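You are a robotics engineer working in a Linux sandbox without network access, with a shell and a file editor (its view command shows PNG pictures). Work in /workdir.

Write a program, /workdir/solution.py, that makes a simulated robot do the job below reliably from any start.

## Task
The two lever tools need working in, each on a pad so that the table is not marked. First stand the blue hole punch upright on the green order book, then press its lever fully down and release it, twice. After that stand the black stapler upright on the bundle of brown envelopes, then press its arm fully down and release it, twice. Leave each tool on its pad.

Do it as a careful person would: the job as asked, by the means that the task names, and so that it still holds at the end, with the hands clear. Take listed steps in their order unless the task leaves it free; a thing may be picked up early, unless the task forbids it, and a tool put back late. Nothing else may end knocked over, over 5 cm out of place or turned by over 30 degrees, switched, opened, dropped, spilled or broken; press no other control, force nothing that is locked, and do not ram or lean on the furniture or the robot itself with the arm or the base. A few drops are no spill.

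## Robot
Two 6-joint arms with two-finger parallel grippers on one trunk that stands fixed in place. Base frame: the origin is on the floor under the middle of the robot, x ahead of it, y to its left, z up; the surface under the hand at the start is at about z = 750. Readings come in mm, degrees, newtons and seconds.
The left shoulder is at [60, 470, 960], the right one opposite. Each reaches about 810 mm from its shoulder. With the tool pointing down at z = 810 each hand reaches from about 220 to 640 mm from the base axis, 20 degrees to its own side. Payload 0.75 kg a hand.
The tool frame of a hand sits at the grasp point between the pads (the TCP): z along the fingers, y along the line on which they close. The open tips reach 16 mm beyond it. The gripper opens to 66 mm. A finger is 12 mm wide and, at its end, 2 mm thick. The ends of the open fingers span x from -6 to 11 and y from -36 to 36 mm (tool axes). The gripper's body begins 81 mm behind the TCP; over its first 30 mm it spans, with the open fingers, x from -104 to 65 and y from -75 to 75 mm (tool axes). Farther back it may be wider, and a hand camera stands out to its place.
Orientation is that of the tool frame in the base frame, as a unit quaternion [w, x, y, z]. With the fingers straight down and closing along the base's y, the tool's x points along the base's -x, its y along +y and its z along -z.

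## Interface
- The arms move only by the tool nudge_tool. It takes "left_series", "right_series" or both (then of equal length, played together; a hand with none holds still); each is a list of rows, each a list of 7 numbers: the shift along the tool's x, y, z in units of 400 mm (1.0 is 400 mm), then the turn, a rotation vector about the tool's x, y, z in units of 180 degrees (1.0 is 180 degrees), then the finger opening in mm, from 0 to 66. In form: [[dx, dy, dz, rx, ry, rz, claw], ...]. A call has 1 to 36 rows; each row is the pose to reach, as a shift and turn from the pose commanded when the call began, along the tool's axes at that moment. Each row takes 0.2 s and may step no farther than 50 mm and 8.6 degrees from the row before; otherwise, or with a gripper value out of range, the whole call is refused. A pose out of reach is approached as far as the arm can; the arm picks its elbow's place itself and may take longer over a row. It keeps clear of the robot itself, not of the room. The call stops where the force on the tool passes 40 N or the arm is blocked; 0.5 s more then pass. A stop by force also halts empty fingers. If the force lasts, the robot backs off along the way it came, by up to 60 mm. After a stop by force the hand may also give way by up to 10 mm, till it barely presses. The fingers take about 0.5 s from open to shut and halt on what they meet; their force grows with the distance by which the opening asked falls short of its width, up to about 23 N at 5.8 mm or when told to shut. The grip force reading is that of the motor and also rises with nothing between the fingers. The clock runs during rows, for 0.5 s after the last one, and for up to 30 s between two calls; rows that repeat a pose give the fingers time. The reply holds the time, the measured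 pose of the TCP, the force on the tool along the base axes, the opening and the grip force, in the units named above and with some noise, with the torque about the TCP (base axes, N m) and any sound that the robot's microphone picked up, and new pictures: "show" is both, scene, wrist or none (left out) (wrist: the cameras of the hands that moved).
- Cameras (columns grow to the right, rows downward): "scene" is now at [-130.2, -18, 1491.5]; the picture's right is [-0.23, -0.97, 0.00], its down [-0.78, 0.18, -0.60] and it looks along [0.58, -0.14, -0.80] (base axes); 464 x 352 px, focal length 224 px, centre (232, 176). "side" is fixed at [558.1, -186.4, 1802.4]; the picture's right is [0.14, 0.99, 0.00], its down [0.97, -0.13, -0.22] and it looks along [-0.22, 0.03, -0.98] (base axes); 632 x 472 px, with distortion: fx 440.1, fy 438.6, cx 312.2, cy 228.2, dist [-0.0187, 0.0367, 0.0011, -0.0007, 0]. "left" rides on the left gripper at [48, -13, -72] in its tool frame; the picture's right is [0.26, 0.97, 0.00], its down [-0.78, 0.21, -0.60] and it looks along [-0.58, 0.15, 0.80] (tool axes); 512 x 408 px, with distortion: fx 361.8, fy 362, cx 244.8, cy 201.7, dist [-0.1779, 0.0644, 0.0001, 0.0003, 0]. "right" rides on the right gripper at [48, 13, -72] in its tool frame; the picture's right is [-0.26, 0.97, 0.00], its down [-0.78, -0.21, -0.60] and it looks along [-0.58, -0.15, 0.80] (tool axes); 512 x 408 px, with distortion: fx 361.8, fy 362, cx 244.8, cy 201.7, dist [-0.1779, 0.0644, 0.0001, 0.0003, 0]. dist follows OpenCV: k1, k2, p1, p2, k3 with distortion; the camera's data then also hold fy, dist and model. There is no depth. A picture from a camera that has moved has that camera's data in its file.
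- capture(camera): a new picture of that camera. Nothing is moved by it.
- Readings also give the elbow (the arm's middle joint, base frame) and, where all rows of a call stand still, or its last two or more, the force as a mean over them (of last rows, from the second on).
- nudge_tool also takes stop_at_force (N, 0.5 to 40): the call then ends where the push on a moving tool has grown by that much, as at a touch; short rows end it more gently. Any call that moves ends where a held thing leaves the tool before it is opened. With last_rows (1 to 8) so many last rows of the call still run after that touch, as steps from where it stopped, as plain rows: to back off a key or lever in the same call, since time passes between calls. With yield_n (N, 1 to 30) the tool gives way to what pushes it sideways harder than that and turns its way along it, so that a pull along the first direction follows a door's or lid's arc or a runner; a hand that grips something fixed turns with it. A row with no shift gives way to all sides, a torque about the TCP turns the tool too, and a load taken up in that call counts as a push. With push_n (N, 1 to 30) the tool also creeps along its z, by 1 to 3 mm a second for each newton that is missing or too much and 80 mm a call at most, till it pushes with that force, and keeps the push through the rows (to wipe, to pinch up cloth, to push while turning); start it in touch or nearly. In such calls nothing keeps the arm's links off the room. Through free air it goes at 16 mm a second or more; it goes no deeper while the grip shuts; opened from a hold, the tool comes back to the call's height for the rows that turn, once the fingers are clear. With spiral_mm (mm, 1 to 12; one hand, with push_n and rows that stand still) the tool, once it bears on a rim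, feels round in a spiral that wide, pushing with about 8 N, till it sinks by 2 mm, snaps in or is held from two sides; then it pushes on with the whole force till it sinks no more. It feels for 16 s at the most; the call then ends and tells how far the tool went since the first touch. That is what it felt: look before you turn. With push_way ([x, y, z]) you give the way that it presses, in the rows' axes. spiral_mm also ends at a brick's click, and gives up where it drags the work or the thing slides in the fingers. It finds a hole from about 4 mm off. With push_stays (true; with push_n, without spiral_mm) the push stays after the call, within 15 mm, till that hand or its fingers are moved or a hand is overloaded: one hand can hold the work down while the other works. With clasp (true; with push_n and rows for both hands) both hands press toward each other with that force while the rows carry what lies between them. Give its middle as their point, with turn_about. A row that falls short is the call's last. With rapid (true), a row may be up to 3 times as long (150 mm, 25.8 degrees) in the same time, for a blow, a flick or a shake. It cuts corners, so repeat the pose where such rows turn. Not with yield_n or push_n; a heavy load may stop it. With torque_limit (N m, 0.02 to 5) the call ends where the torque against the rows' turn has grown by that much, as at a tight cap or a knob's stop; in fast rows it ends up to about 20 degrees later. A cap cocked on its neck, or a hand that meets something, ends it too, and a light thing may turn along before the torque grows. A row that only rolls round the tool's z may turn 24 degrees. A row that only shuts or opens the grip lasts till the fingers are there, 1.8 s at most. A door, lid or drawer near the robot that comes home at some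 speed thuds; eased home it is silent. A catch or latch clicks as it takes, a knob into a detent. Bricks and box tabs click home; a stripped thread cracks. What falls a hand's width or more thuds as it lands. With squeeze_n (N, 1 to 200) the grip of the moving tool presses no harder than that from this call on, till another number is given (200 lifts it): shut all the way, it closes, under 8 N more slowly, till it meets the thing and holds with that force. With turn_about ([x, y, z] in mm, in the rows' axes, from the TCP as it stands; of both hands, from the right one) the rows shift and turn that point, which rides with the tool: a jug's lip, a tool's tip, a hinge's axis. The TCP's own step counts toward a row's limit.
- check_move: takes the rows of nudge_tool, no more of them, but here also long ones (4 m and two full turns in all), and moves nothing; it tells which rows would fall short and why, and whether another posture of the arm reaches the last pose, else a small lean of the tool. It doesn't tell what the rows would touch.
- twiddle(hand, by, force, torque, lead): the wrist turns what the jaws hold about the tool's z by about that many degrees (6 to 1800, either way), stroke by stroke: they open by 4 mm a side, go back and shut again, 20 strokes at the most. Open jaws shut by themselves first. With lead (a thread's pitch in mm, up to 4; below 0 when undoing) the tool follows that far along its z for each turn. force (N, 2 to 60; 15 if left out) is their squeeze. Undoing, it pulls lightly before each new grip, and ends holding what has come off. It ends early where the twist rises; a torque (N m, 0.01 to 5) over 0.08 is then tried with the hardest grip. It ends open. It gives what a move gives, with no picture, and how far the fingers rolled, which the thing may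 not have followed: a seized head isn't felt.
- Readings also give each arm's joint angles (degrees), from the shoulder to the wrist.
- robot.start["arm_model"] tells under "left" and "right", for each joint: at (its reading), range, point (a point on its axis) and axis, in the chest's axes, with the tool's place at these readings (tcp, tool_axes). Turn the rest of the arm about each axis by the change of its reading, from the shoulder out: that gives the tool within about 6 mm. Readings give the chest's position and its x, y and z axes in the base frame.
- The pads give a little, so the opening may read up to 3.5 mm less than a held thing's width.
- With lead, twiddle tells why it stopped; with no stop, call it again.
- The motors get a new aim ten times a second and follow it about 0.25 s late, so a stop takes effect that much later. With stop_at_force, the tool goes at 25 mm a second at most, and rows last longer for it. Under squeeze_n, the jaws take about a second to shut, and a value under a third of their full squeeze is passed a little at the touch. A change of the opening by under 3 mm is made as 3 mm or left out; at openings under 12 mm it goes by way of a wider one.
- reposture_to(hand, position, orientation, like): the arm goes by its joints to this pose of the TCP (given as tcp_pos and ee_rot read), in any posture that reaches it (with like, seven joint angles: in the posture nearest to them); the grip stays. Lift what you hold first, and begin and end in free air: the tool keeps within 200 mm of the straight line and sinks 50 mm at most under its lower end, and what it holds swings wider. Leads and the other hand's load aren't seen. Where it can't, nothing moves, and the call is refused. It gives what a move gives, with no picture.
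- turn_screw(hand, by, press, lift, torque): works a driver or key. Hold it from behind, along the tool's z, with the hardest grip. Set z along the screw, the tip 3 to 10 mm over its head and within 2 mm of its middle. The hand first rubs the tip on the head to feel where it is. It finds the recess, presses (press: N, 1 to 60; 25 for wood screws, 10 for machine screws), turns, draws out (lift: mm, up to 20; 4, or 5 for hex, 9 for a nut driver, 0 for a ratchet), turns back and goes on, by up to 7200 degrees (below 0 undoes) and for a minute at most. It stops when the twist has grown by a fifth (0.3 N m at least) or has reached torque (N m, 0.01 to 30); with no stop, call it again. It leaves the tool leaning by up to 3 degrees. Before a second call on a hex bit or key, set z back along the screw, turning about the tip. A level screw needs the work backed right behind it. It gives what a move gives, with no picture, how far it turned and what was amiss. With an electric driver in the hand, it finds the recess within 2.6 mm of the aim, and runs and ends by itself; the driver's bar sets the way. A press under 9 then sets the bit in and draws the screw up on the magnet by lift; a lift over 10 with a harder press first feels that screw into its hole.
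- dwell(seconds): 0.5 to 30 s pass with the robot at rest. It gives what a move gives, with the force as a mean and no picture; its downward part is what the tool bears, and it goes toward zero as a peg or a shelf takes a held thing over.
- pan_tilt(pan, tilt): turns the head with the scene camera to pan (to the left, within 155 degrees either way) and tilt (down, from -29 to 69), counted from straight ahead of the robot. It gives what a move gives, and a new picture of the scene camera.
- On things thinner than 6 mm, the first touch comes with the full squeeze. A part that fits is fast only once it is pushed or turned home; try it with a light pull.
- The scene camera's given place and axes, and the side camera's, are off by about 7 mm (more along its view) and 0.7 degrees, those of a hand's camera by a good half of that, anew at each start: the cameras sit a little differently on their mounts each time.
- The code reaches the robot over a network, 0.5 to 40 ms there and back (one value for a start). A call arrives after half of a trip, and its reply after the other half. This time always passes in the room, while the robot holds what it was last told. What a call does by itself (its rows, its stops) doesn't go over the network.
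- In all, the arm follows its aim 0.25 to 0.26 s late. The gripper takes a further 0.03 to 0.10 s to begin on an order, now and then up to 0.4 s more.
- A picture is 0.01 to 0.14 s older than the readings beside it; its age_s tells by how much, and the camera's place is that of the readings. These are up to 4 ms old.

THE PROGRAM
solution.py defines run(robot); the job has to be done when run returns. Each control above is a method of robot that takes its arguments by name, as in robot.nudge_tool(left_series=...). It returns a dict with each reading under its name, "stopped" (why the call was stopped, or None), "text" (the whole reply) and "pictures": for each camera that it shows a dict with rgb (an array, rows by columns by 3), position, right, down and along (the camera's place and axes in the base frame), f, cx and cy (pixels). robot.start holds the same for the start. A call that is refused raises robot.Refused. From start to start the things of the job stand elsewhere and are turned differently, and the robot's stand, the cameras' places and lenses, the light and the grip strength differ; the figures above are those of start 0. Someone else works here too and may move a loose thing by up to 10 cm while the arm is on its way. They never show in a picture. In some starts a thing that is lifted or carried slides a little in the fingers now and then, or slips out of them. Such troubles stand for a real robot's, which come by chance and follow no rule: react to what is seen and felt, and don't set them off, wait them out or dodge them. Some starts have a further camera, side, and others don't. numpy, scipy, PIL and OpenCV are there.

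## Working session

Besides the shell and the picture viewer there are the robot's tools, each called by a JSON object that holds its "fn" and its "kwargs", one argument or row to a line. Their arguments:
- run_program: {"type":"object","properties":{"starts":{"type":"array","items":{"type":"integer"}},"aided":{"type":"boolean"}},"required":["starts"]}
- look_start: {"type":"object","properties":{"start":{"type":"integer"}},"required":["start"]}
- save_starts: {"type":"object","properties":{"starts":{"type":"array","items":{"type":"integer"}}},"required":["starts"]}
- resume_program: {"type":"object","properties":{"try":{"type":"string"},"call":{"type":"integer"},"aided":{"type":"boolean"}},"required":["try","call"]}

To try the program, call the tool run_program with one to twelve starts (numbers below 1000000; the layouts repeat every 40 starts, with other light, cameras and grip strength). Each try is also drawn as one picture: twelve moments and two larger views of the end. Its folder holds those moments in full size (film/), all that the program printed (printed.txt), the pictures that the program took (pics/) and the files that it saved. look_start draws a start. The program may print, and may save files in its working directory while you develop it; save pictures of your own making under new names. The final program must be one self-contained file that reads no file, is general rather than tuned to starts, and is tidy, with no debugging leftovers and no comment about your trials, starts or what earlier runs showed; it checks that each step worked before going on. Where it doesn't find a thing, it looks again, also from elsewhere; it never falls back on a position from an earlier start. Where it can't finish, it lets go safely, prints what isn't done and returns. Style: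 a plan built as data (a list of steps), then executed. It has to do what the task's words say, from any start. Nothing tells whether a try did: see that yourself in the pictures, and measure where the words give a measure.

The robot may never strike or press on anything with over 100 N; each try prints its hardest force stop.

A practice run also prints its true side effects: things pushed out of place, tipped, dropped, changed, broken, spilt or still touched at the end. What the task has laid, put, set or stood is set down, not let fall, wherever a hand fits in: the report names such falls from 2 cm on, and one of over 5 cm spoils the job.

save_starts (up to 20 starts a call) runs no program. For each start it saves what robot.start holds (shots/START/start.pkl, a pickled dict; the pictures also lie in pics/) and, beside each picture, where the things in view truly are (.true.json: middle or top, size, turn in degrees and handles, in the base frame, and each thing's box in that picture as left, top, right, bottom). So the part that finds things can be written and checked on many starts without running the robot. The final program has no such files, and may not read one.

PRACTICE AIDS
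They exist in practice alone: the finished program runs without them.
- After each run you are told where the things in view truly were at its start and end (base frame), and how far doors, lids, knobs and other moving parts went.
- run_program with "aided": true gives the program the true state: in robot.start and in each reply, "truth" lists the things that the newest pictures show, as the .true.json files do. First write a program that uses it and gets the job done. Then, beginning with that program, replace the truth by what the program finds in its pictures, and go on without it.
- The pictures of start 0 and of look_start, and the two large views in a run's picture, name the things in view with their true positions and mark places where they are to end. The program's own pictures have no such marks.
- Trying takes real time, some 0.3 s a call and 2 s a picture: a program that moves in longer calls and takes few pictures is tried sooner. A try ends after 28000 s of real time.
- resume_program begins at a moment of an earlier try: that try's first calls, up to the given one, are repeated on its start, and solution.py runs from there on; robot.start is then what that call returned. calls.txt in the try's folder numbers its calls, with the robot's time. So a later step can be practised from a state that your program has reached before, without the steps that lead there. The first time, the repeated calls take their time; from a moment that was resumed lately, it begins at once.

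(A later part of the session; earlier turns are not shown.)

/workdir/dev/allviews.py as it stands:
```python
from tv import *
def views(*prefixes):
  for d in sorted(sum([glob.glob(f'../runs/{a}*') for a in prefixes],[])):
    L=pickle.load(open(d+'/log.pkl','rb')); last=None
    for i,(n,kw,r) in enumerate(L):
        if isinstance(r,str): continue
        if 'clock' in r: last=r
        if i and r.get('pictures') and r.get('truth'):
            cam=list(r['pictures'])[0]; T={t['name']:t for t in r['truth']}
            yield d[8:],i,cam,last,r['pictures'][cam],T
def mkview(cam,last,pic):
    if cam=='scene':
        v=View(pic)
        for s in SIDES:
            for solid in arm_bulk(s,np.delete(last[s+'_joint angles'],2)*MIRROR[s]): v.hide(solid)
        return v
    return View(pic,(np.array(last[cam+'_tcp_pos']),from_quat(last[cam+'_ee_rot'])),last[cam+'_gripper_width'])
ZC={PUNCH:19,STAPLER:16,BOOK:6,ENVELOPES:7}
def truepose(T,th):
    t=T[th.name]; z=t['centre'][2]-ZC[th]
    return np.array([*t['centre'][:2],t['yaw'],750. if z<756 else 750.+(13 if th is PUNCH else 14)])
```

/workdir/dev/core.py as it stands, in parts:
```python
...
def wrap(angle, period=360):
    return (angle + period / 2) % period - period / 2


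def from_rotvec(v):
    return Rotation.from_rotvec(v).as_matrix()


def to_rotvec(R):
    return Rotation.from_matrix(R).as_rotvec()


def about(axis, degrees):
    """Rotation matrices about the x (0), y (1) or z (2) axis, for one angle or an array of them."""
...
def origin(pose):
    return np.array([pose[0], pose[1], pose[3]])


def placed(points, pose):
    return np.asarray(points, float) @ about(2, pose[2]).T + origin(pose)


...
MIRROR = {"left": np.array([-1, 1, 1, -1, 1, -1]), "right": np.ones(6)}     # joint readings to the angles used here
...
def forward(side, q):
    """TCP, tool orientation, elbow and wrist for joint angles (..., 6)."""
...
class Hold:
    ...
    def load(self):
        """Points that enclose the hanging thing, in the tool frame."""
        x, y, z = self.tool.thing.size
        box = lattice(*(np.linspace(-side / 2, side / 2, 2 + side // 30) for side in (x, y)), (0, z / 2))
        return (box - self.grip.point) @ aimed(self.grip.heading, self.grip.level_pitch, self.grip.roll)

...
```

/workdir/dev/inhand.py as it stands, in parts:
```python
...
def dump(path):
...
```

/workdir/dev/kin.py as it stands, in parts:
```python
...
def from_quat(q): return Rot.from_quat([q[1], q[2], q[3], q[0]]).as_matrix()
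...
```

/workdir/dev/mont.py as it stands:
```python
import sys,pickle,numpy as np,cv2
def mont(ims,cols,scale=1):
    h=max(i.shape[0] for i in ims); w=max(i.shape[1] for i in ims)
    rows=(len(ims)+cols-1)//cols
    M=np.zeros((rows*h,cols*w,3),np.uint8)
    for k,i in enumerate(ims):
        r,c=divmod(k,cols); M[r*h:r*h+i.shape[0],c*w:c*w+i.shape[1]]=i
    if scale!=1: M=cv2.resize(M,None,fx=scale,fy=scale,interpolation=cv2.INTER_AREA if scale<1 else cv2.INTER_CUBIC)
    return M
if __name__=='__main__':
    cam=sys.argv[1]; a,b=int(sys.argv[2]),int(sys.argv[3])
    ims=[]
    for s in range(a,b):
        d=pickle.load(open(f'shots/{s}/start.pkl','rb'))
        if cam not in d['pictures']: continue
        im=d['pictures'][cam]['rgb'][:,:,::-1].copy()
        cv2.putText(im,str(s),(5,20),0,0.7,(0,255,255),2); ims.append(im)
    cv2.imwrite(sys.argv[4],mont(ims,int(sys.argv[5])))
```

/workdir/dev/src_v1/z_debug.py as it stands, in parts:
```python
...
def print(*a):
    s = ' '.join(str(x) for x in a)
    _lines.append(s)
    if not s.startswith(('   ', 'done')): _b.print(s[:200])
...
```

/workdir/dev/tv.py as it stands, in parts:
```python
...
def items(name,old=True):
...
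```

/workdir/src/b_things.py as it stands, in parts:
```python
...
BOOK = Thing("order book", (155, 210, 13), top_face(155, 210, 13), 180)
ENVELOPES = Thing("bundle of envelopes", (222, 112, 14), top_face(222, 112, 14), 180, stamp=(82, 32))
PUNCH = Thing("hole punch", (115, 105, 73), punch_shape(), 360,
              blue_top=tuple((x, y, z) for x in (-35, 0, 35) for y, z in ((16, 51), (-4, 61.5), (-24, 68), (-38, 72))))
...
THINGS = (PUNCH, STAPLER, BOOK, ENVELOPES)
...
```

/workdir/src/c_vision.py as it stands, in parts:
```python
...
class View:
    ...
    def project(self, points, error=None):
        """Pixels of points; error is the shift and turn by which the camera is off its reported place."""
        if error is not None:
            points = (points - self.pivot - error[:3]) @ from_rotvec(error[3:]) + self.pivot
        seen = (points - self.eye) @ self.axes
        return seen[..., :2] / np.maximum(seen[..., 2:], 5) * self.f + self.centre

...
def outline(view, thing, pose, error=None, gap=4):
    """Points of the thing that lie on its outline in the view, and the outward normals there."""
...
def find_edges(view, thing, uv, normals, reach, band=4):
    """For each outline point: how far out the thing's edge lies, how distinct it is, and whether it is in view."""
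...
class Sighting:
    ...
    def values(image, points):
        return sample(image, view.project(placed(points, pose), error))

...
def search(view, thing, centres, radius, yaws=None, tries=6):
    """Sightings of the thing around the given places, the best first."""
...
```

View /tmp/a.png

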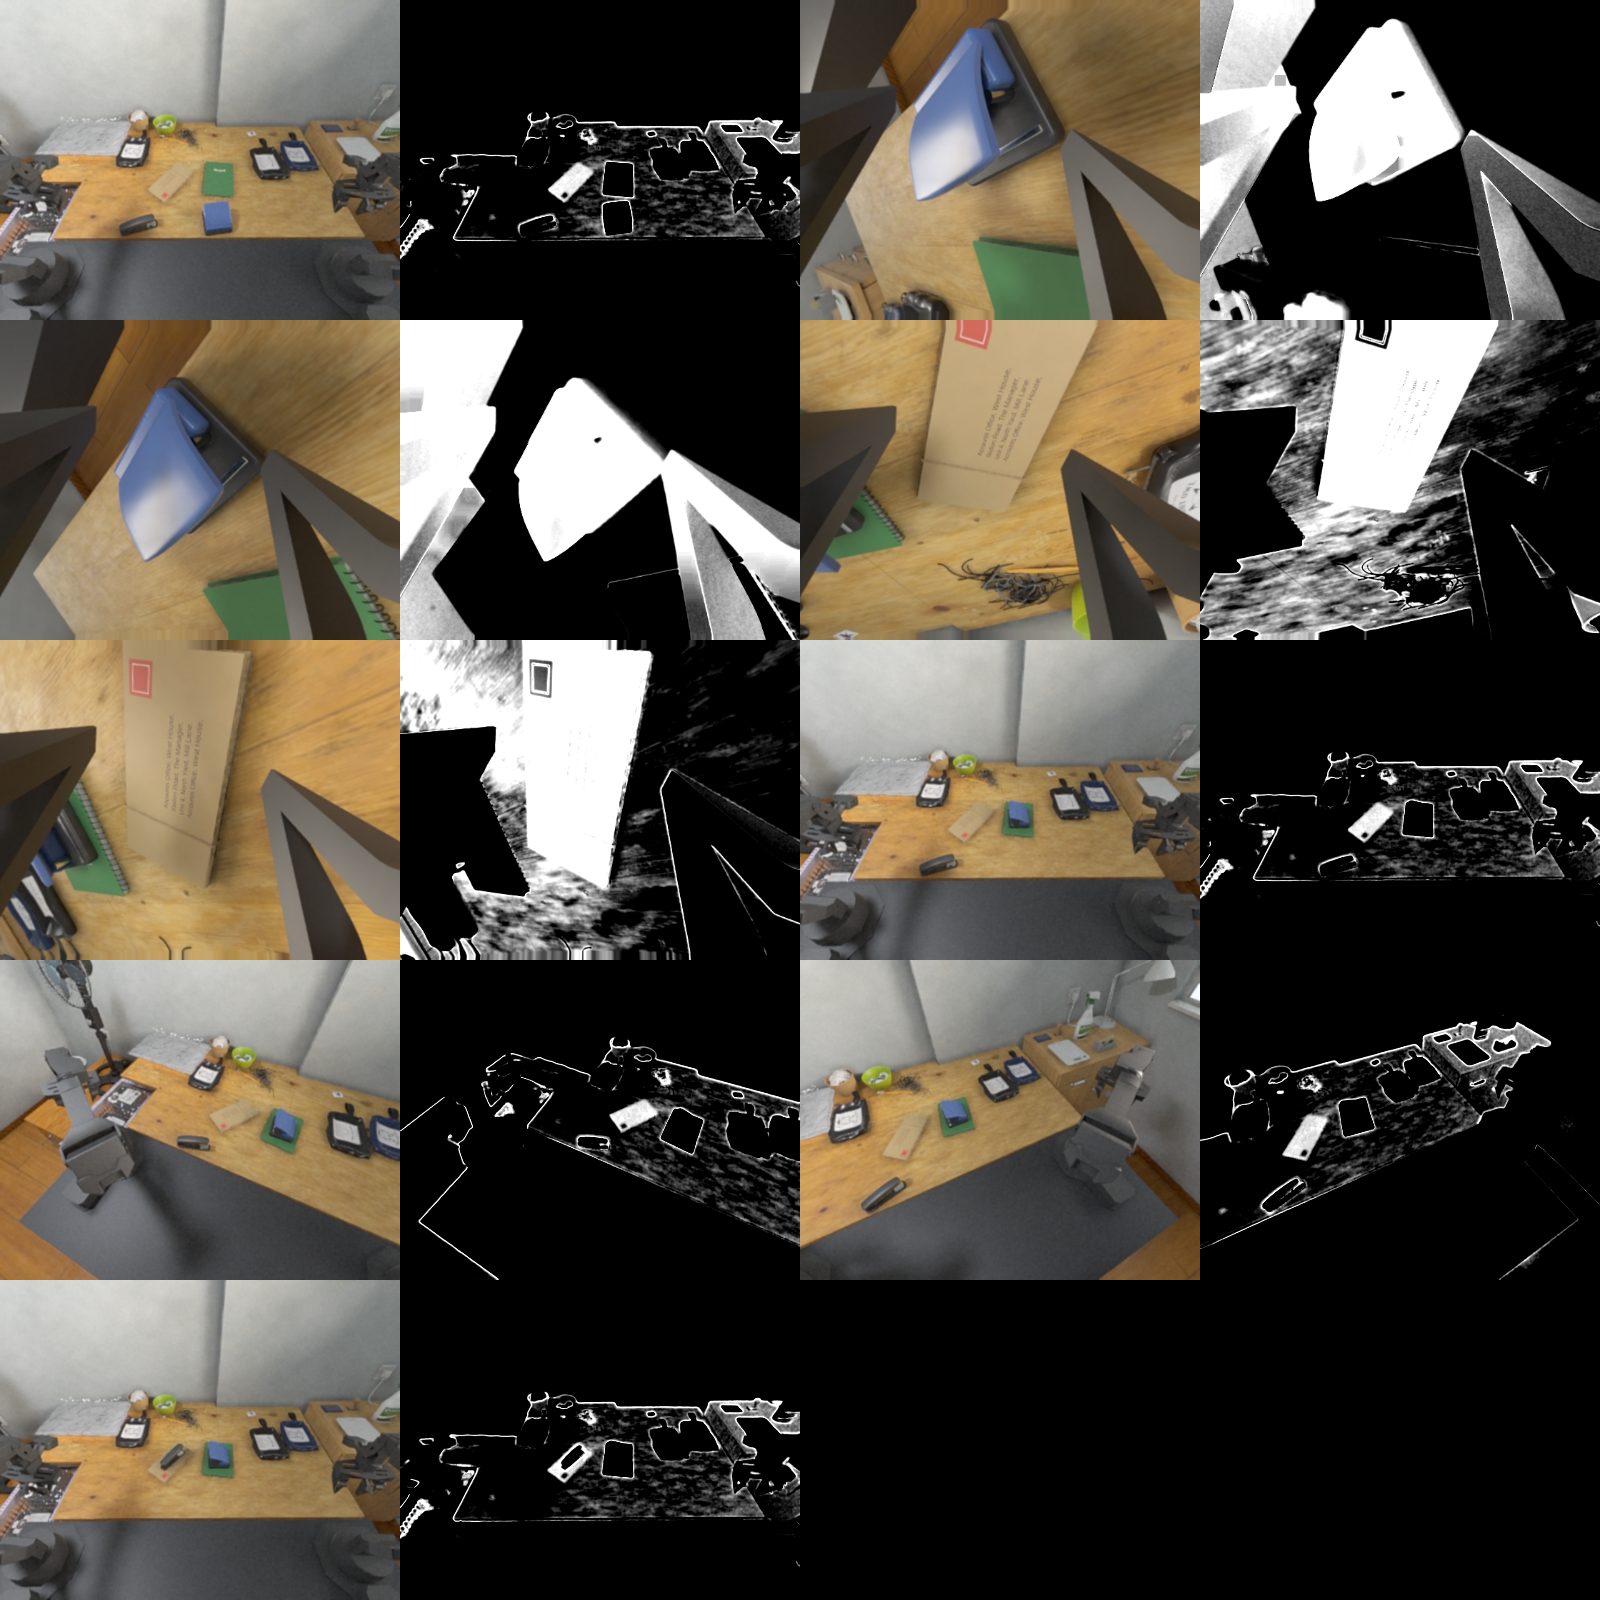

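```bash
cd /workdir/dev; cat > camfit.py <<'E'
from allviews import *
import multiprocessing as mp
def joint_fit(v,items,e,reaches=(16,12,8,6,4,4)):
    # items: [(thing,pose)], e: camera error about v.pivot
    stiff=1/np.r_[[30.]*3,[.15]*3]**2
    for reach in reaches:
        S=[];O=[];W=[]
        for th,pose in items:
            pts,nor=outline(v,th,pose,e)
            px=lambda e: v.project(placed(pts,pose),e)
            uv=px(e); off,w,seen=find_edges(v,th,uv,nor,reach)
            S.append(np.stack([((px(e+n)-uv)*nor).sum(1)/n.sum() for n in np.diag([.1]*3+[1e-3]*3)],1));O.append(off);W.append(w)
        S=np.vstack(S);O=np.concatenate(O);W=np.concatenate(W); scale,miss=reach/4,O
        for len_ in (3,1,1,1,1):
            w=W/(1+(miss/(scale*len_))**2)/(2*scale)**2
            H=S.T@(S*w[:,None]); ch=np.linalg.solve(H+np.diag(stiff),S.T@(w*O)-stiff*e); miss=O-S@ch
        e=e+ch
    return e,H,(W*np.exp(-.5*(miss/2)**2)).sum(),W.sum()
def to_error(v,s,pose):
    # camera error that puts the sighted thing at its true pose
    Rz=about(2,wrap(pose[2]-s.pose[2],180)); R=Rz@from_rotvec(s.error[3:])
    t=Rz@(v.pivot+s.error[:3]-origin(s.pose))+origin(pose)-v.pivot
    return np.r_[t,to_rotvec(R)]
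def one(d):
    out=[]
    for run,i,cam,last,pic,T in views(d+'/'):
        if cam=='scene': continue
        v=mkview(cam,last,pic); items=[]; best=None
        for th in THINGS:
            if th.name not in T or (T[th.name].get('tilt') or 0)>1: continue
            pose=truepose(T,th); uv=v.project(origin(pose))
            if not(0<uv[0]<560 and 0<uv[1]<456) or np.linalg.norm(origin(pose)-v.eye)>520 or (origin(pose)-v.eye)@v.axes[:,2]<50: continue
            S=[s for s in search(v,th,[origin(pose)],40,yaws=[pose[2]],tries=1) if abs(wrap(s.pose[2]-pose[2],th.symmetry))<15 and math.dist(s.pose[:2],pose[:2])<60]
            if S and S[0].match>.35:
                items.append((th,pose,S[0]))
        if not items: continue
        th,pose,s=max(items,key=lambda it:it[2].match*it[2].seen)
        for t2,p2,s2 in items:
            if len(t2.parts)>1 and p2[3]>750 and any(x[0] is (BOOK if t2 is PUNCH else ENVELOPES) for x in items): pass
        e,H,g,w=joint_fit(v,[(a,b) for a,b,c in items],to_error(v,s,pose))
        q=np.delete(last[cam+'_joint angles'],2)*MIRROR[cam]
        out.append(dict(run=d,i=i,side=cam,q=q,e=e,H=H,good=g,w=w,pivot=v.pivot,eye=v.eye,axes=v.axes,R=from_quat(last[cam+'_ee_rot']),items=[(a.name,b,c.pose,c.error,c.match,c.seen) for a,b,c in items]))
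    return out
if __name__=='__main__':
    cv2.setNumThreads(1)
    ds=sorted(d.split('/')[-1] for a in sys.argv[1:] for d in glob.glob(f'../runs/{a}*'))
    with mp.Pool(2) as P: R=sum(P.map(one,ds),[])
    pickle.dump(R,open('cams.pkl','wb')); print(len(R))
E
export OMP_NUM_THREADS=1 OPENBLAS_NUM_THREADS=1; time python camfit.py 011 012 013
python - <<'E'
import pickle,numpy as np
np.set_printoptions(suppress=True,linewidth=200,precision=1)
R=pickle.load(open('/workdir/dev/cams.pkl','rb'))
for r in R:
    if r['run'] in('012_start9','013_start19'):
        sd=np.sqrt(np.diag(np.linalg.inv(r['H']+1e-6*np.eye(6))))
        print(r['run'][4:],r['i'],r['side'][0],r['q'].round(),r['e'][:3].round(),np.degrees(r['e'][3:]),np.degrees(sd[3:]).max().round(1),len(r['items']),round(r['good']/r['w'],2))
E
```

```text
multiprocessing.pool.RemoteTraceback: 
"""
Traceback (most recent call last):
  File "/workdir/dev/camfit.py", line 26, in one
    for run,i,cam,last,pic,T in views(d+'/'):
                                ~~~~~^^^^^^^
  File "/workdir/dev/allviews.py", line 4, in views
    L=pickle.load(open(d+'/log.pkl','rb')); last=None
                  ~~~~^^^^^^^^^^^^^^^^^^^
NotADirectoryError: [Errno 20] Not a directory: '../runs/012_start1/calls.txt/log.pkl'
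"""

The above exception was the direct cause of the following exception:

Traceback (most recent call last):
  File "/workdir/dev/camfit.py", line 47, in <module>
    with mp.Pool(2) as P: R=sum(P.map(one,ds),[])
                                ~~~~~^^^^^^^^
NotADirectoryError: [Errno 20] Not a directory: '../runs/012_start1/calls.txt/log.pkl'

real	0m0.614s
user	0m0.499s
sys	0m0.095s
Traceback (most recent call last):
  File "<stdin>", line 3, in <module>
FileNotFoundError: [Errno 2] No such file or directory: '/workdir/dev/cams.pkl'
```

```bash
cd /workdir/dev; sed -i "s#glob.glob(f'../runs/{a}\*') for a in prefixes#glob.glob(f'../runs/{a}'+('' if 'start' in a else '*')) for a in prefixes#" allviews.py; sed -i "s#views(d+'/')#views(d)#" camfit.py
export OMP_NUM_THREADS=1 OPENBLAS_NUM_THREADS=1; time python camfit.py 011 012 013
python - <<'E'
import pickle,numpy as np
np.set_printoptions(suppress=True,linewidth=200,precision=1)
R=pickle.load(open('/workdir/dev/cams.pkl','rb'))
for r in R:
    if r['run'] in('012_start9','013_start19'):
        sd=np.sqrt(np.diag(np.linalg.inv(r['H']+1e-6*np.eye(6))))
        print(r['run'][4:],r['i'],r['side'][0],r['q'].round(),r['e'][:3].round(),np.degrees(r['e'][3:]),np.degrees(sd[3:]).max().round(1),len(r['items']),round(r['good']/r['w'],2))
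E
```

```text
501
start9 9 r [ 35.  37.  77. -37.  37. 149.] [ 4. 15. 10.] [-6.  -1.6  5. ] 0.4 1 0.97
start9 12 r [ 36.  15. 104. -17.  73.  42.] [9. 3. 7.] [-2.5 -1.4  5.8] 0.3 2 0.9
start9 26 r [ 34.  32.  86. -39.  34. 152.] [ 5. 16. 10.] [-6.  -1.3  5.1] 0.4 1 0.98
start9 29 r [ 36.  18. 101. -12.  78.  56.] [11.  3.  3.] [-3.2 -1.9  5.1] 0.3 2 0.95
start9 68 r [ 38.  33.  68. -30.  50. 142.] [-20.   7.  12.] [-3.9 -6.2  4.7] 1.1 1 0.95
start9 71 r [ 35.  44.  74. -74.  43. -80.] [-13.  20.   8.] [-4.9 -5.   5.2] 0.9 1 0.93
start9 84 r [ 34.  41.  78. -76.  43. -78.] [-18.  19.   4.] [-4.5 -7.2  5.1] 0.8 1 0.96
start9 91 r [  28.   48.   87. -131.   36. -124.] [-12.  43.  13.] [-6.3  3.5  3.7] 1.5 1 0.91
start9 114 r [ 13.  12. 100.  35.  37.  36.] [  4.  -5. -11.] [-3.  -2.5  6.2] 0.4 2 0.88
start9 118 r [   5.   37.   70. -140.  -55.  -74.] [ -7.   9. -10.] [-6.7 -1.7  4.9] 0.6 1 0.97
start9 131 r [   9.   32.   79. -144.  -40.  -58.] [-8.  6. -8.] [-5.3 -2.3  4.9] 0.2 2 0.95
start9 138 r [  2.  39.  91. -97. -41. -25.] [-10.  16.  -8.] [-6.4  1.6 10.8] 1.1 1 0.93
start9 168 r [ 40.  26.  77. 147. -48. -33.] [ 2. 17. -0.] [-7.3 -3.9  3.4] 0.5 2 0.87
start9 171 r [  23.   22.  114. -155.   18.  -19.] [-5. 28. -7.] [-5.6 -2.6  6. ] 0.3 2 0.93
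start9 179 r [17. 17. 94. 30. 37. 43.] [-16.   4.   5.] [-5.3 -3.3  5.1] 0.3 2 0.94
start9 182 r [13. 41. 63. 25. 57. 33.] [-12.   5.  -5.] [-5.2 -5.1  4.3] 0.5 1 0.96
start9 213 r [14. 40. 66. 26. 56. 33.] [-13.   4.  -6.] [-4.7 -5.5  5. ] 0.5 1 0.98
start9 246 l [-50.  10. 108.   0.  62. -51.] [-3. 11. -2.] [-0.1 -2.1  0.8] 1.5 1 0.95
start9 252 l [-47.  22. 106.  -0.  53. -58.] [-0.  9. -4.] [-0.  -3.1  0.1] 1.0 1 0.96
start9 285 r [43. 31. 81.  2. 38. 87.] [-24.   4.  -4.] [-2.6 -7.8  6.1] 0.4 2 0.83
start9 288 r [59. 36. 73. 12. 42. 67.] [-4.  5. -2.] [-1.7 -5.3  6. ] 0.9 1 0.99
start9 295 r [ 64.  46.  76. -43.  23.  58.] [-9.  5. -4.] [0.8 2.3 6.4] 0.4 1 0.89
start9 328 r [15. 32. 71. 41. 81. -8.] [ -2.   4. -14.] [-4.4 -2.9  5.2] 0.4 2 0.97
start9 331 r [36. 35. 75. 17. 43. 56.] [ 1.  4. -5.] [-2.3 -2.7  6.3] 0.9 1 0.88
start9 357 r [40. 40. 60.  8. 61. 67.] [ 1.  3. -4.] [-3.7 -4.1  5.2] 0.3 3 0.91
start19 10 l [-55.  34.  82.  -8.  24. -79.] [-4. -3. 10.] [ 1.5 -2.8 -6.4] 0.6 1 0.95
start19 14 l [ -47.   47.   59.  141.  -86. -160.] [-12.   9. -17.] [ 2.9 -4.3 -4. ] 0.6 1 0.97
start19 29 l [-52.  35.  80. -12.  26. -73.] [-4. -7. 11.] [ 2.9 -2.4 -5.5] 0.6 1 0.93
start19 33 l [ -42.   44.   72.  128.  -76. -158.] [-4. 60. -6.] [-1.4 -1.  -9.4] 45.8 1 0.99
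start19 40 r [22. 26. 97. 49. 52. -7.] [-3. -5.  9.] [ 0.7  3.8 -4.2] 0.6 1 0.98
start19 43 r [ 33.   6. 128.  56.  48. -23.] [ 3. -8.  3.] [-0.   3.3 -3.5] 0.1 3 0.9
start19 49 l [ -45.   34.   83.  -42.   18. -130.] [-10.  -5.  -2.] [ 1.5 -4.6 -5.3] 0.5 1 0.95
start19 53 l [ -47.   46.   61.  141.  -86. -159.] [-12.   9. -17.] [ 3.  -4.2 -4.3] 0.6 1 0.97
start19 96 l [ -41.   26.   78.  -30.   30. -142.] [-10.  -8.   0.] [ 3.6 -5.5 -4.2] 0.5 2 0.88
start19 99 l [-51.  42.  68. -11.  31. -74.] [-24. -16.  -4.] [ 5.3 -9.  -3.6] 0.5 1 0.96
start19 133 l [-50.  40.  71. -14.  30. -70.] [-22. -14.  -4.] [ 4.9 -8.4 -4.3] 0.6 1 0.94
start19 204 l [  2. -38. 131. -10.  88.   2.] [ 4. 14. -1.] [ 6.2 -0.8 -3.9] 5.0 1 0.99
start19 207 l [-18.  -9. 117. -30.  80.  19.] [  0.   9. -13.] [ 4.2 -3.3 -4.4] 0.6 2 0.95
start19 213 l [-24.   5. 101. -27.  57. -28.] [ 2. -2. -6.] [ 5.  -3.3 -4.5] 1.4 1 0.98
start19 222 r [ 18.  -9. 117.  30.  80. -19.] [  7. -11.  -9.] [ 2.   2.5 -4. ] 0.6 2 0.87
start19 228 l [-42.  31.  75.   7.  66. -44.] [1. 0. 7.] [ 2.1 -3.9 -5.3] 3.7 1 0.99
start19 231 l [-42. -18. 142.   3.  46.  76.] [10. -7. -0.] [ 3.9 -3.9 -6.3] 1.2 1 0.98
start19 237 l [-42.  -2. 144. -15.  26.  39.] [-9. 11. -1.] [ 1.3 -8.8 -7.4] 0.7 1 0.96
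start19 270 l [ -9.  31.  72. -37.  94.  25.] [ -5.   3. -20.] [ 4.6 -2.6 -3.5] 1.2 1 0.98
start19 273 l [-40.  27.  83.   2.  60. -11.] [ 13. -10.  -0.] [ 4.8 -0.7 -5.1] 2.1 1 0.97
start19 295 l [-45.  31.  75.  11.  74.  -2.] [ 6. -4.  0.] [ 2.7 -4.5 -5.6] 1.0 1 0.94
start19 334 l [-18.  -9. 117. -30.  80.  19.] [  4.   4. -10.] [ 5.2 -2.6 -4.4] 0.6 2 0.93
start19 340 l [-24.   5. 101. -27.  58. -28.] [ -1.   1. -12.] [ 4.6 -4.4 -4.9] 0.5 2 0.91
start19 349 r [ 18.  -9. 117.  30.  80. -19.] [  6. -10.  -9.] [ 1.9  2.4 -4.2] 0.6 2 0.88
start19 352 r [46. 30. 74. 35. 51. 29.] [ 0. -7. -1.] [ 0.3  3.7 -4. ] 1.3 1 0.96
real	0m49.349s
user	1m24.566s
sys	0m3.812s
```

```bash
cd /workdir/dev; cat > calmodel.py <<'E'
from tv import *
R=pickle.load(open('cams.pkl','rb'))
def jac(side,q):
    p,Rm,_,_=forward(side,q); p2,R2,_,_=forward(side,q+.01*np.eye(6))
    return np.c_[p2-p,to_rotvec(R2@Rm.T)].T/.01     # 6 x 6 per degree
def toolj(r):
    Rm=r['R']; return np.block([[Rm,np.zeros((3,3))],[np.zeros((3,3)),Rm*np.radians(1)]])
G={}
for r in R:
    C=np.linalg.inv(r['H']+1e-6*np.eye(6)); r['C']=C
    if r['good']/r['w']<.85 or np.degrees(np.sqrt(np.diag(C)[3:].max()))>2.2: continue
    r['J']=jac(r['side'],r['q']); G.setdefault((r['run'],r['side']),[]).append(r)
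D=np.r_[1,1,1,[180/np.pi]*3]
floor=np.diag((np.r_[1.5,1.5,1.5,.3,.3,.3]/D)**2)
base=np.diag(1/D)
def design(r,parts):
    M={'joint':r['J'],'tool':toolj(r),'base':base}
    return np.hstack([M[k] for k,_ in parts])
def run(parts,show=False):
    sd=np.concatenate([s for _,s in parts]); res=[];chi=[];X=[]
    for key,g in G.items():
        if len(g)<3: continue
        A=[design(r,parts) for r in g]; W=[np.linalg.inv(4*r['C']+floor) for r in g]
        for k in list(range(len(g)))+[None]:
            idx=[j for j in range(len(g)) if k is None or np.abs(g[j]['q']-g[k]['q']).max()>15]
            N=np.diag(1/sd**2)+sum(A[j].T@W[j]@A[j] for j in idx); x=np.linalg.solve(N,np.zeros(len(sd))+sum(A[j].T@W[j]@g[j]['e'] for j in idx))
            if k is None: X.append(x)
            elif len(idx)>=2:
                d=g[k]['e']-A[k]@x; res.append(d*D); chi.append(d@W[k]@d)
    res=np.array(res); X=np.array(X)
    print([k for k,_ in parts],len(res),'median abs',np.median(np.abs(res),0).round(2),'p90',np.percentile(np.abs(res),90,0).round(1),'chi med',np.median(chi).round(1))
    if show: print('  mean',X.mean(0),'\n  sd  ',X.std(0))
    return X
if __name__=='__main__':
    E=np.array([r['e']*D for g in G.values() for r in g]); print(len(E),'raw',np.median(np.abs(E),0),np.percentile(np.abs(E),90,0),E.mean(0))
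    J=('joint',np.full(6,4.)); T=('tool',np.r_[4,4,4,.5,.5,.5]); B=('base',np.r_[10,10,10,4,4,4.]); T2=('tool',np.r_[10,10,10,4,4,4.])
    run([B],1); run([T2],1); run([J],1); run([J,T],1); run([B,T],1); run([J,B,T],1); run([J,B,T2],1)
E
python calmodel.py
```

```text
452 raw [4.5 4.6 4.5 1.3 1.9 1.7] [13.9 13.3 10.9  4.1  4.3  4.9] [-2.2  1.6  1.  -0.4 -0.7  0.5]
['base'] 450 median abs [4.4 4.7 3.6 1.  1.2 0.8] p90 [12.6 13.  10.6  2.9  3.5  1.9] chi med 40.1
  mean [-1.6  1.   1.2 -0.5 -0.5  0.5] 
  sd   [4.1 4.5 3.9 1.8 2.  2.5]
['tool'] 450 median abs [4.6 4.2 3.4 1.1 1.4 0.7] p90 [12.2 12.9 11.7  3.2  4.2  2. ] chi med 38.9
  mean [ 1.7 -0.2 -1.9 -0.3  0.  -0.6] 
  sd   [4.7 3.8 4.4 1.3 1.2 2.7]
['joint'] 450 median abs [3.6 3.3 2.9 0.7 0.8 0.5] p90 [11.7  9.6  7.5  2.1  3.1  1.1] chi med 16.1
  mean [ 0.  -0.4  0.4 -0.2 -0.3 -0.5] 
  sd   [0.9 0.9 1.1 2.4 1.5 2.2]
['joint', 'tool'] 450 median abs [3.4 2.6 2.7 0.7 0.8 0.4] p90 [10.8  9.   8.2  2.   3.2  1.1] chi med 10.6
  mean [ 0.  -0.2  0.3 -0.2 -0.3 -0.5  1.7  0.4 -1.5 -0.1 -0.  -0. ] 
  sd   [1.  0.5 0.8 2.4 1.4 2.3 3.2 3.2 4.2 0.4 0.4 0. ]
['base', 'tool'] 450 median abs [4.5 4.5 3.2 0.9 1.1 0.7] p90 [12.6 11.3 10.5  2.8  3.5  1.7] chi med 32.8
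  mean [-0.8  1.  -0.1 -0.5 -0.5  0.4  1.4  0.2 -2.  -0.2 -0.1 -0.1] 
  sd   [4.3 4.7 5.8 2.1 2.  3.1 4.7 4.1 5.9 0.5 0.6 1.6]
['joint', 'base', 'tool'] 450 median abs [3.6 2.9 2.9 0.8 0.9 0.4] p90 [11.3 10.   9.1  2.3  3.3  1.2] chi med 13.3
  mean [ 0.1 -0.2  0.1 -0.2 -0.2 -0.5 -0.3  0.3 -0.9 -0.1 -0.1 -0.2  1.4  0.2 -1.7 -0.2  0.  -0. ] 
  sd   [1.3 0.7 1.2 2.5 1.4 2.3 5.9 6.3 5.1 0.9 1.1 1.3 3.4 2.7 3.1 0.4 0.4 0. ]
['joint', 'base', 'tool'] 450 median abs [3.5 2.9 2.9 0.9 1.  0.5] p90 [11.5 10.1  9.4  2.6  3.5  1.4] chi med 15.4
  mean [ 0.1 -0.2  0.2 -0.2 -0.2 -0.3  0.2  0.1 -1.3 -0.2 -0.2 -0.2  1.9 -0.  -2.7 -0.4 -0.  -0.3] 
  sd   [1.3 0.7 1.1 2.6 1.4 1.2 5.8 5.9 5.1 1.2 1.2 1.4 4.6 3.4 5.4 0.9 0.8 1.2]
```

```bash
cd /workdir/dev; cat > calmodel2.py <<'E'
from calmodel import *
import calmodel
def torque(side,q,com):
    # gravity torque per joint (sag direction), hand com offset in the tool frame
    def pts(a):
        p,Rm,e,w=forward(side,a); return np.stack([e,w,p+Rm@com])
    s=(pts(q+.01*np.eye(6))-pts(q[None]))/.01
    lev=-np.degrees(s[...,2])/1000
    return np.array([1.43,.4,1.7])@lev
for g in G.values():
    for r in g: r['t']=torque(r['side'],r['q'],np.array([0,0,-100.]))
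if __name__=='__main__':
  J=('joint',np.full(6,4.)); T=('tool',np.r_[4,4,4,.5,.5,.5])
  sd=np.r_[J[1],T[1]]
  pts=[[] for _ in range(6)]
  for key,g in G.items():
    if len(g)<6: continue
    A=[design(r,[J,T]) for r in g]; W=[np.linalg.inv(4*r['C']+floor) for r in g]
    N=np.diag(1/sd**2)+sum(a.T@w@a for a,w in zip(A,W)); x=np.linalg.solve(N,sum(a.T@w@r['e'] for a,w,r in zip(A,W,g)))
    for a,w,r in zip(A,W,g):
        d=r['e']-a@x; dq=np.linalg.solve(r['J'].T@w@r['J']+np.eye(6)/9,r['J'].T@w@d)
        for j in range(6): pts[j].append((r['t'][j]-0*np.mean([o['t'][j] for o in g]),dq[j],r['q'][j]))
  ims=[]
  for col in (0,2):
   for j in range(6):
    P=np.array(pts[j]); im=np.full((260,330,3),255,np.uint8); lo,hi=P[:,col].min()-1e-3,P[:,col].max()+1e-3
    for p in P: cv2.circle(im,(int(10+310*(p[col]-lo)/(hi-lo)),int(130-p[1]*30)),2,(200,0,0),-1)
    cv2.line(im,(0,130),(330,130),(0,0,0)); x0=int(10+310*(0-lo)/(hi-lo)); cv2.line(im,(x0,0),(x0,260),(0,0,0)); cv2.putText(im,f'j{j+1} {"tq" if col==0 else "q"} {lo:.2f}..{hi:.2f}',(5,15),0,.5,(0,0,255)); cv2.rectangle(im,(0,0),(329,259),(128,128,128)); ims.append(im)
  cv2.imwrite('/tmp/a.png',mont(ims,4))
E
python calmodel2.py
```

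```text
(no output)
```

View /tmp/a.png

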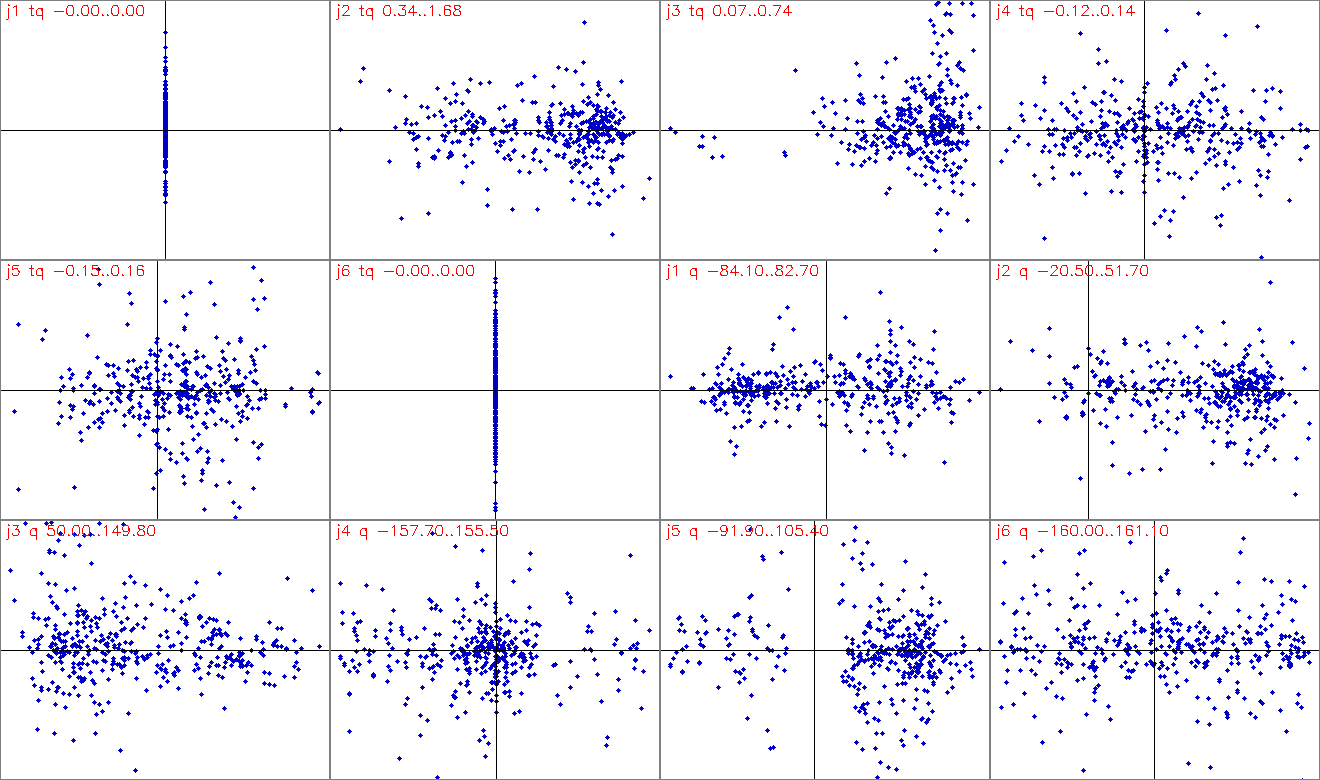

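```bash
cd /workdir/dev; cat > calmodel3.py <<'E'
from calmodel2 import *
def ground_err(r,e):
    # where the things appear with the camera error e instead of the fitted one
    out=[]
    for name,pose,sp,se,m,seen in r['items']:
        th=BY[name]; X=origin(pose)+[0,0,th.size[2]*(1 if len(th.parts)==1 else .45)]
        Rf=from_rotvec(r['e'][3:]); loc=(X-r['pivot']-r['e'][:3])@Rf     # in the as-read frame about the pivot
        Re=from_rotvec(e[3:]); eye=Re@(r['eye']-r['pivot'])+r['pivot']+e[:3]; P=Re@loc+r['pivot']+e[:3]
        g=eye+(P-eye)*(X[2]-eye[2])/(P[2]-eye[2]); out.append(np.linalg.norm(g-X))
    return out
def run2(name,des,sd,infl=4,fl=floor,show=False):
    res=[];X=[];rot=[]
    for key,g in G.items():
        if len(g)<5: continue
        A=[des(r) for r in g]; W0=[np.linalg.inv(infl*r['C']+fl) for r in g]
        for k in list(range(len(g)))+[None]:
            idx=[j for j in range(len(g)) if k is None or np.abs(g[j]['q']-g[k]['q']).max()>15]
            W=W0
            for it in range(3):
                N=np.diag(1/sd**2)+sum(A[j].T@W[j]@A[j] for j in idx); x=np.linalg.solve(N,np.zeros(len(sd))+sum(A[j].T@W[j]@g[j]['e'] for j in idx))
                W=[w/(1+((r['e']-a@x)@w@(r['e']-a@x))/12) for w,a,r in zip(W0,A,g)]
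            if k is None: X.append(x)
            elif len(idx)>=3: res+=ground_err(g[k],A[k]@x)
    X=np.array(X); print(name,len(res),'ground err',np.percentile(res,[50,75,90,97]).round(1))
    if show: print('  mean',X.mean(0),'\n  sd  ',X.std(0))
if __name__=='__main__':
    print('raw',np.percentile([x for g in G.values() for r in g for x in ground_err(r,np.zeros(6))],[50,75,90,97]))
    print('as_read',np.percentile([np.linalg.norm(it[2][:2]-it[3][:2]-it[1][:2]) for g in G.values() for r in g for it in r['items']],[50,75,90,97]))
    sJ=np.r_[1,1,1,3,3,3.]; sT=np.r_[3,3,4,.4,.4,.4]
    for infl,fl in ((4,floor),(25,floor),(25,floor/9),(100,floor/9)):
        run2(f'J {infl}',lambda r:r['J'],sJ,infl,fl,1)
        run2(f'JT {infl}',lambda r:np.c_[r['J'],toolj(r)],np.r_[sJ,sT],infl,fl,1)
        run2(f'JT+flex {infl}',lambda r:np.c_[r['J'],toolj(r),r['J'][:,1:5]*r['t'][1:5]],np.r_[sJ,sT,1,1,8,8],infl,fl,1)
        run2(f'JT+lash {infl}',lambda r:np.c_[r['J'],toolj(r),r['J'][:,3:5]*np.tanh(r['t'][3:5]/.02)],np.r_[sJ,sT,1,1],infl,fl,1)
E
python calmodel3.py
```

```text
raw [11.1 21.1 32.6 45.9]
as_read [ 9.6 17.3 24.6 33.8]
J 4 634 ground err [ 4.8  8.  11.8 19.8]
  mean [-0.  -0.3  0.3 -0.1 -0.2 -0.6] 
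  sd   [0.9 0.7 0.8 2.5 1.3 2.2]
JT 4 634 ground err [ 3.2  5.6  9.  15.5]
  mean [ 0.  -0.1  0.1 -0.2 -0.2 -0.5  1.2  0.2 -1.2 -0.1 -0.  -0. ] 
  sd   [0.9 0.3 0.5 2.4 1.3 2.2 2.6 2.4 3.8 0.3 0.3 0. ]
JT+flex 4 634 ground err [ 3.5  6.1  9.4 18.3]
  mean [ 0.1 -0.1  0.1 -0.2 -0.1 -0.5  1.1  0.2 -0.7 -0.1 -0.  -0.  -0.   0.1  1.5  1.5] 
  sd   [0.9 0.4 0.5 2.4 1.3 2.2 2.6 2.3 3.6 0.3 0.3 0.  0.3 0.4 2.8 3. ]
JT+lash 4 634 ground err [ 3.6  5.8  9.4 17.2]
  mean [ 0.  -0.2  0.1 -0.2 -0.1 -0.5  1.1  0.2 -0.6 -0.1  0.  -0.   0.1  0.1] 
  sd   [0.9 0.4 0.5 2.4 1.3 2.2 2.6 2.3 3.7 0.3 0.3 0.  0.2 0.3]
J 25 634 ground err [ 4.5  7.6 11.6 18.1]
  mean [ 0.  -0.2  0.2 -0.2 -0.2 -0.6] 
  sd   [0.9 0.7 0.8 2.4 1.3 2.2]
JT 25 634 ground err [ 3.1  5.4  8.5 15. ]
  mean [ 0.  -0.1  0.1 -0.2 -0.2 -0.5  1.1  0.3 -1.3 -0.1 -0.  -0. ] 
  sd   [0.9 0.3 0.5 2.4 1.2 2.2 2.3 2.3 3.5 0.2 0.2 0. ]
JT+flex 25 634 ground err [ 3.4  5.6  8.8 17. ]
  mean [ 0.  -0.1  0.1 -0.2 -0.1 -0.5  1.   0.3 -0.8 -0.1 -0.  -0.  -0.1  0.1  1.4  1.2] 
  sd   [0.9 0.3 0.4 2.4 1.2 2.2 2.3 2.1 3.3 0.2 0.2 0.  0.2 0.3 2.3 2.8]
JT+lash 25 634 ground err [ 3.4  5.7  9.1 16.2]
  mean [ 0.  -0.2  0.1 -0.2 -0.1 -0.5  1.1  0.2 -0.8 -0.1  0.  -0.   0.1  0.1] 
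  sd   [0.9 0.3 0.5 2.4 1.2 2.2 2.3 2.1 3.3 0.2 0.2 0.  0.2 0.3]
J 25 634 ground err [ 4.3  7.5 12.3 20.4]
  mean [ 0.  -0.1  0.1 -0.1 -0.2 -0.6] 
  sd   [0.9 0.7 0.9 2.5 1.4 2.3]
JT 25 634 ground err [ 3.1  5.   8.7 14.8]
  mean [ 0.  -0.   0.  -0.2 -0.1 -0.5  1.2  0.2 -1.3 -0.1 -0.  -0. ] 
  sd   [0.9 0.4 0.5 2.5 1.3 2.2 2.6 2.5 4.  0.2 0.2 0. ]
JT+flex 25 634 ground err [ 3.3  5.4  9.2 16.6]
  mean [ 0.1 -0.1  0.1 -0.2 -0.1 -0.5  1.1  0.2 -0.8 -0.1 -0.  -0.  -0.   0.1  1.4  1.2] 
  sd   [0.9 0.4 0.5 2.4 1.3 2.2 2.6 2.3 3.6 0.2 0.2 0.  0.2 0.4 3.  3.1]
JT+lash 25 634 ground err [ 3.3  5.7  9.3 16.3]
  mean [ 0.  -0.1  0.1 -0.1 -0.1 -0.5  1.2  0.2 -0.8 -0.1  0.  -0.   0.1  0.1] 
  sd   [0.9 0.4 0.5 2.4 1.2 2.2 2.6 2.3 3.7 0.2 0.2 0.  0.3 0.3]
J 100 634 ground err [ 4.3  7.8 12.4 21.5]
  mean [ 0.  -0.   0.1 -0.2 -0.1 -0.6] 
  sd   [0.9 0.6 0.8 2.4 1.4 2.2]
JT 100 634 ground err [ 3.1  5.2  8.8 15. ]
  mean [ 0.  -0.   0.  -0.2 -0.1 -0.5  1.   0.2 -1.2 -0.1 -0.  -0. ] 
  sd   [0.9 0.3 0.5 2.4 1.2 2.2 2.1 2.3 3.3 0.1 0.1 0. ]
JT+flex 100 634 ground err [ 3.5  5.6  9.2 16.7]
  mean [ 0.  -0.1  0.1 -0.2 -0.1 -0.5  0.9  0.3 -0.8 -0.  -0.  -0.  -0.   0.   1.2  1. ] 
  sd   [0.9 0.3 0.4 2.4 1.2 2.1 2.  2.1 2.9 0.1 0.1 0.  0.2 0.3 2.5 2.8]
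JT+lash 100 634 ground err [ 3.5  5.6  9.3 16.4]
  mean [ 0.  -0.1  0.1 -0.1 -0.1 -0.5  1.1  0.2 -0.8 -0.   0.  -0.   0.1  0.1] 
  sd   [0.9 0.3 0.5 2.4 1.2 2.2 2.  2.1 3.  0.1 0.1 0.  0.3 0.3]
```

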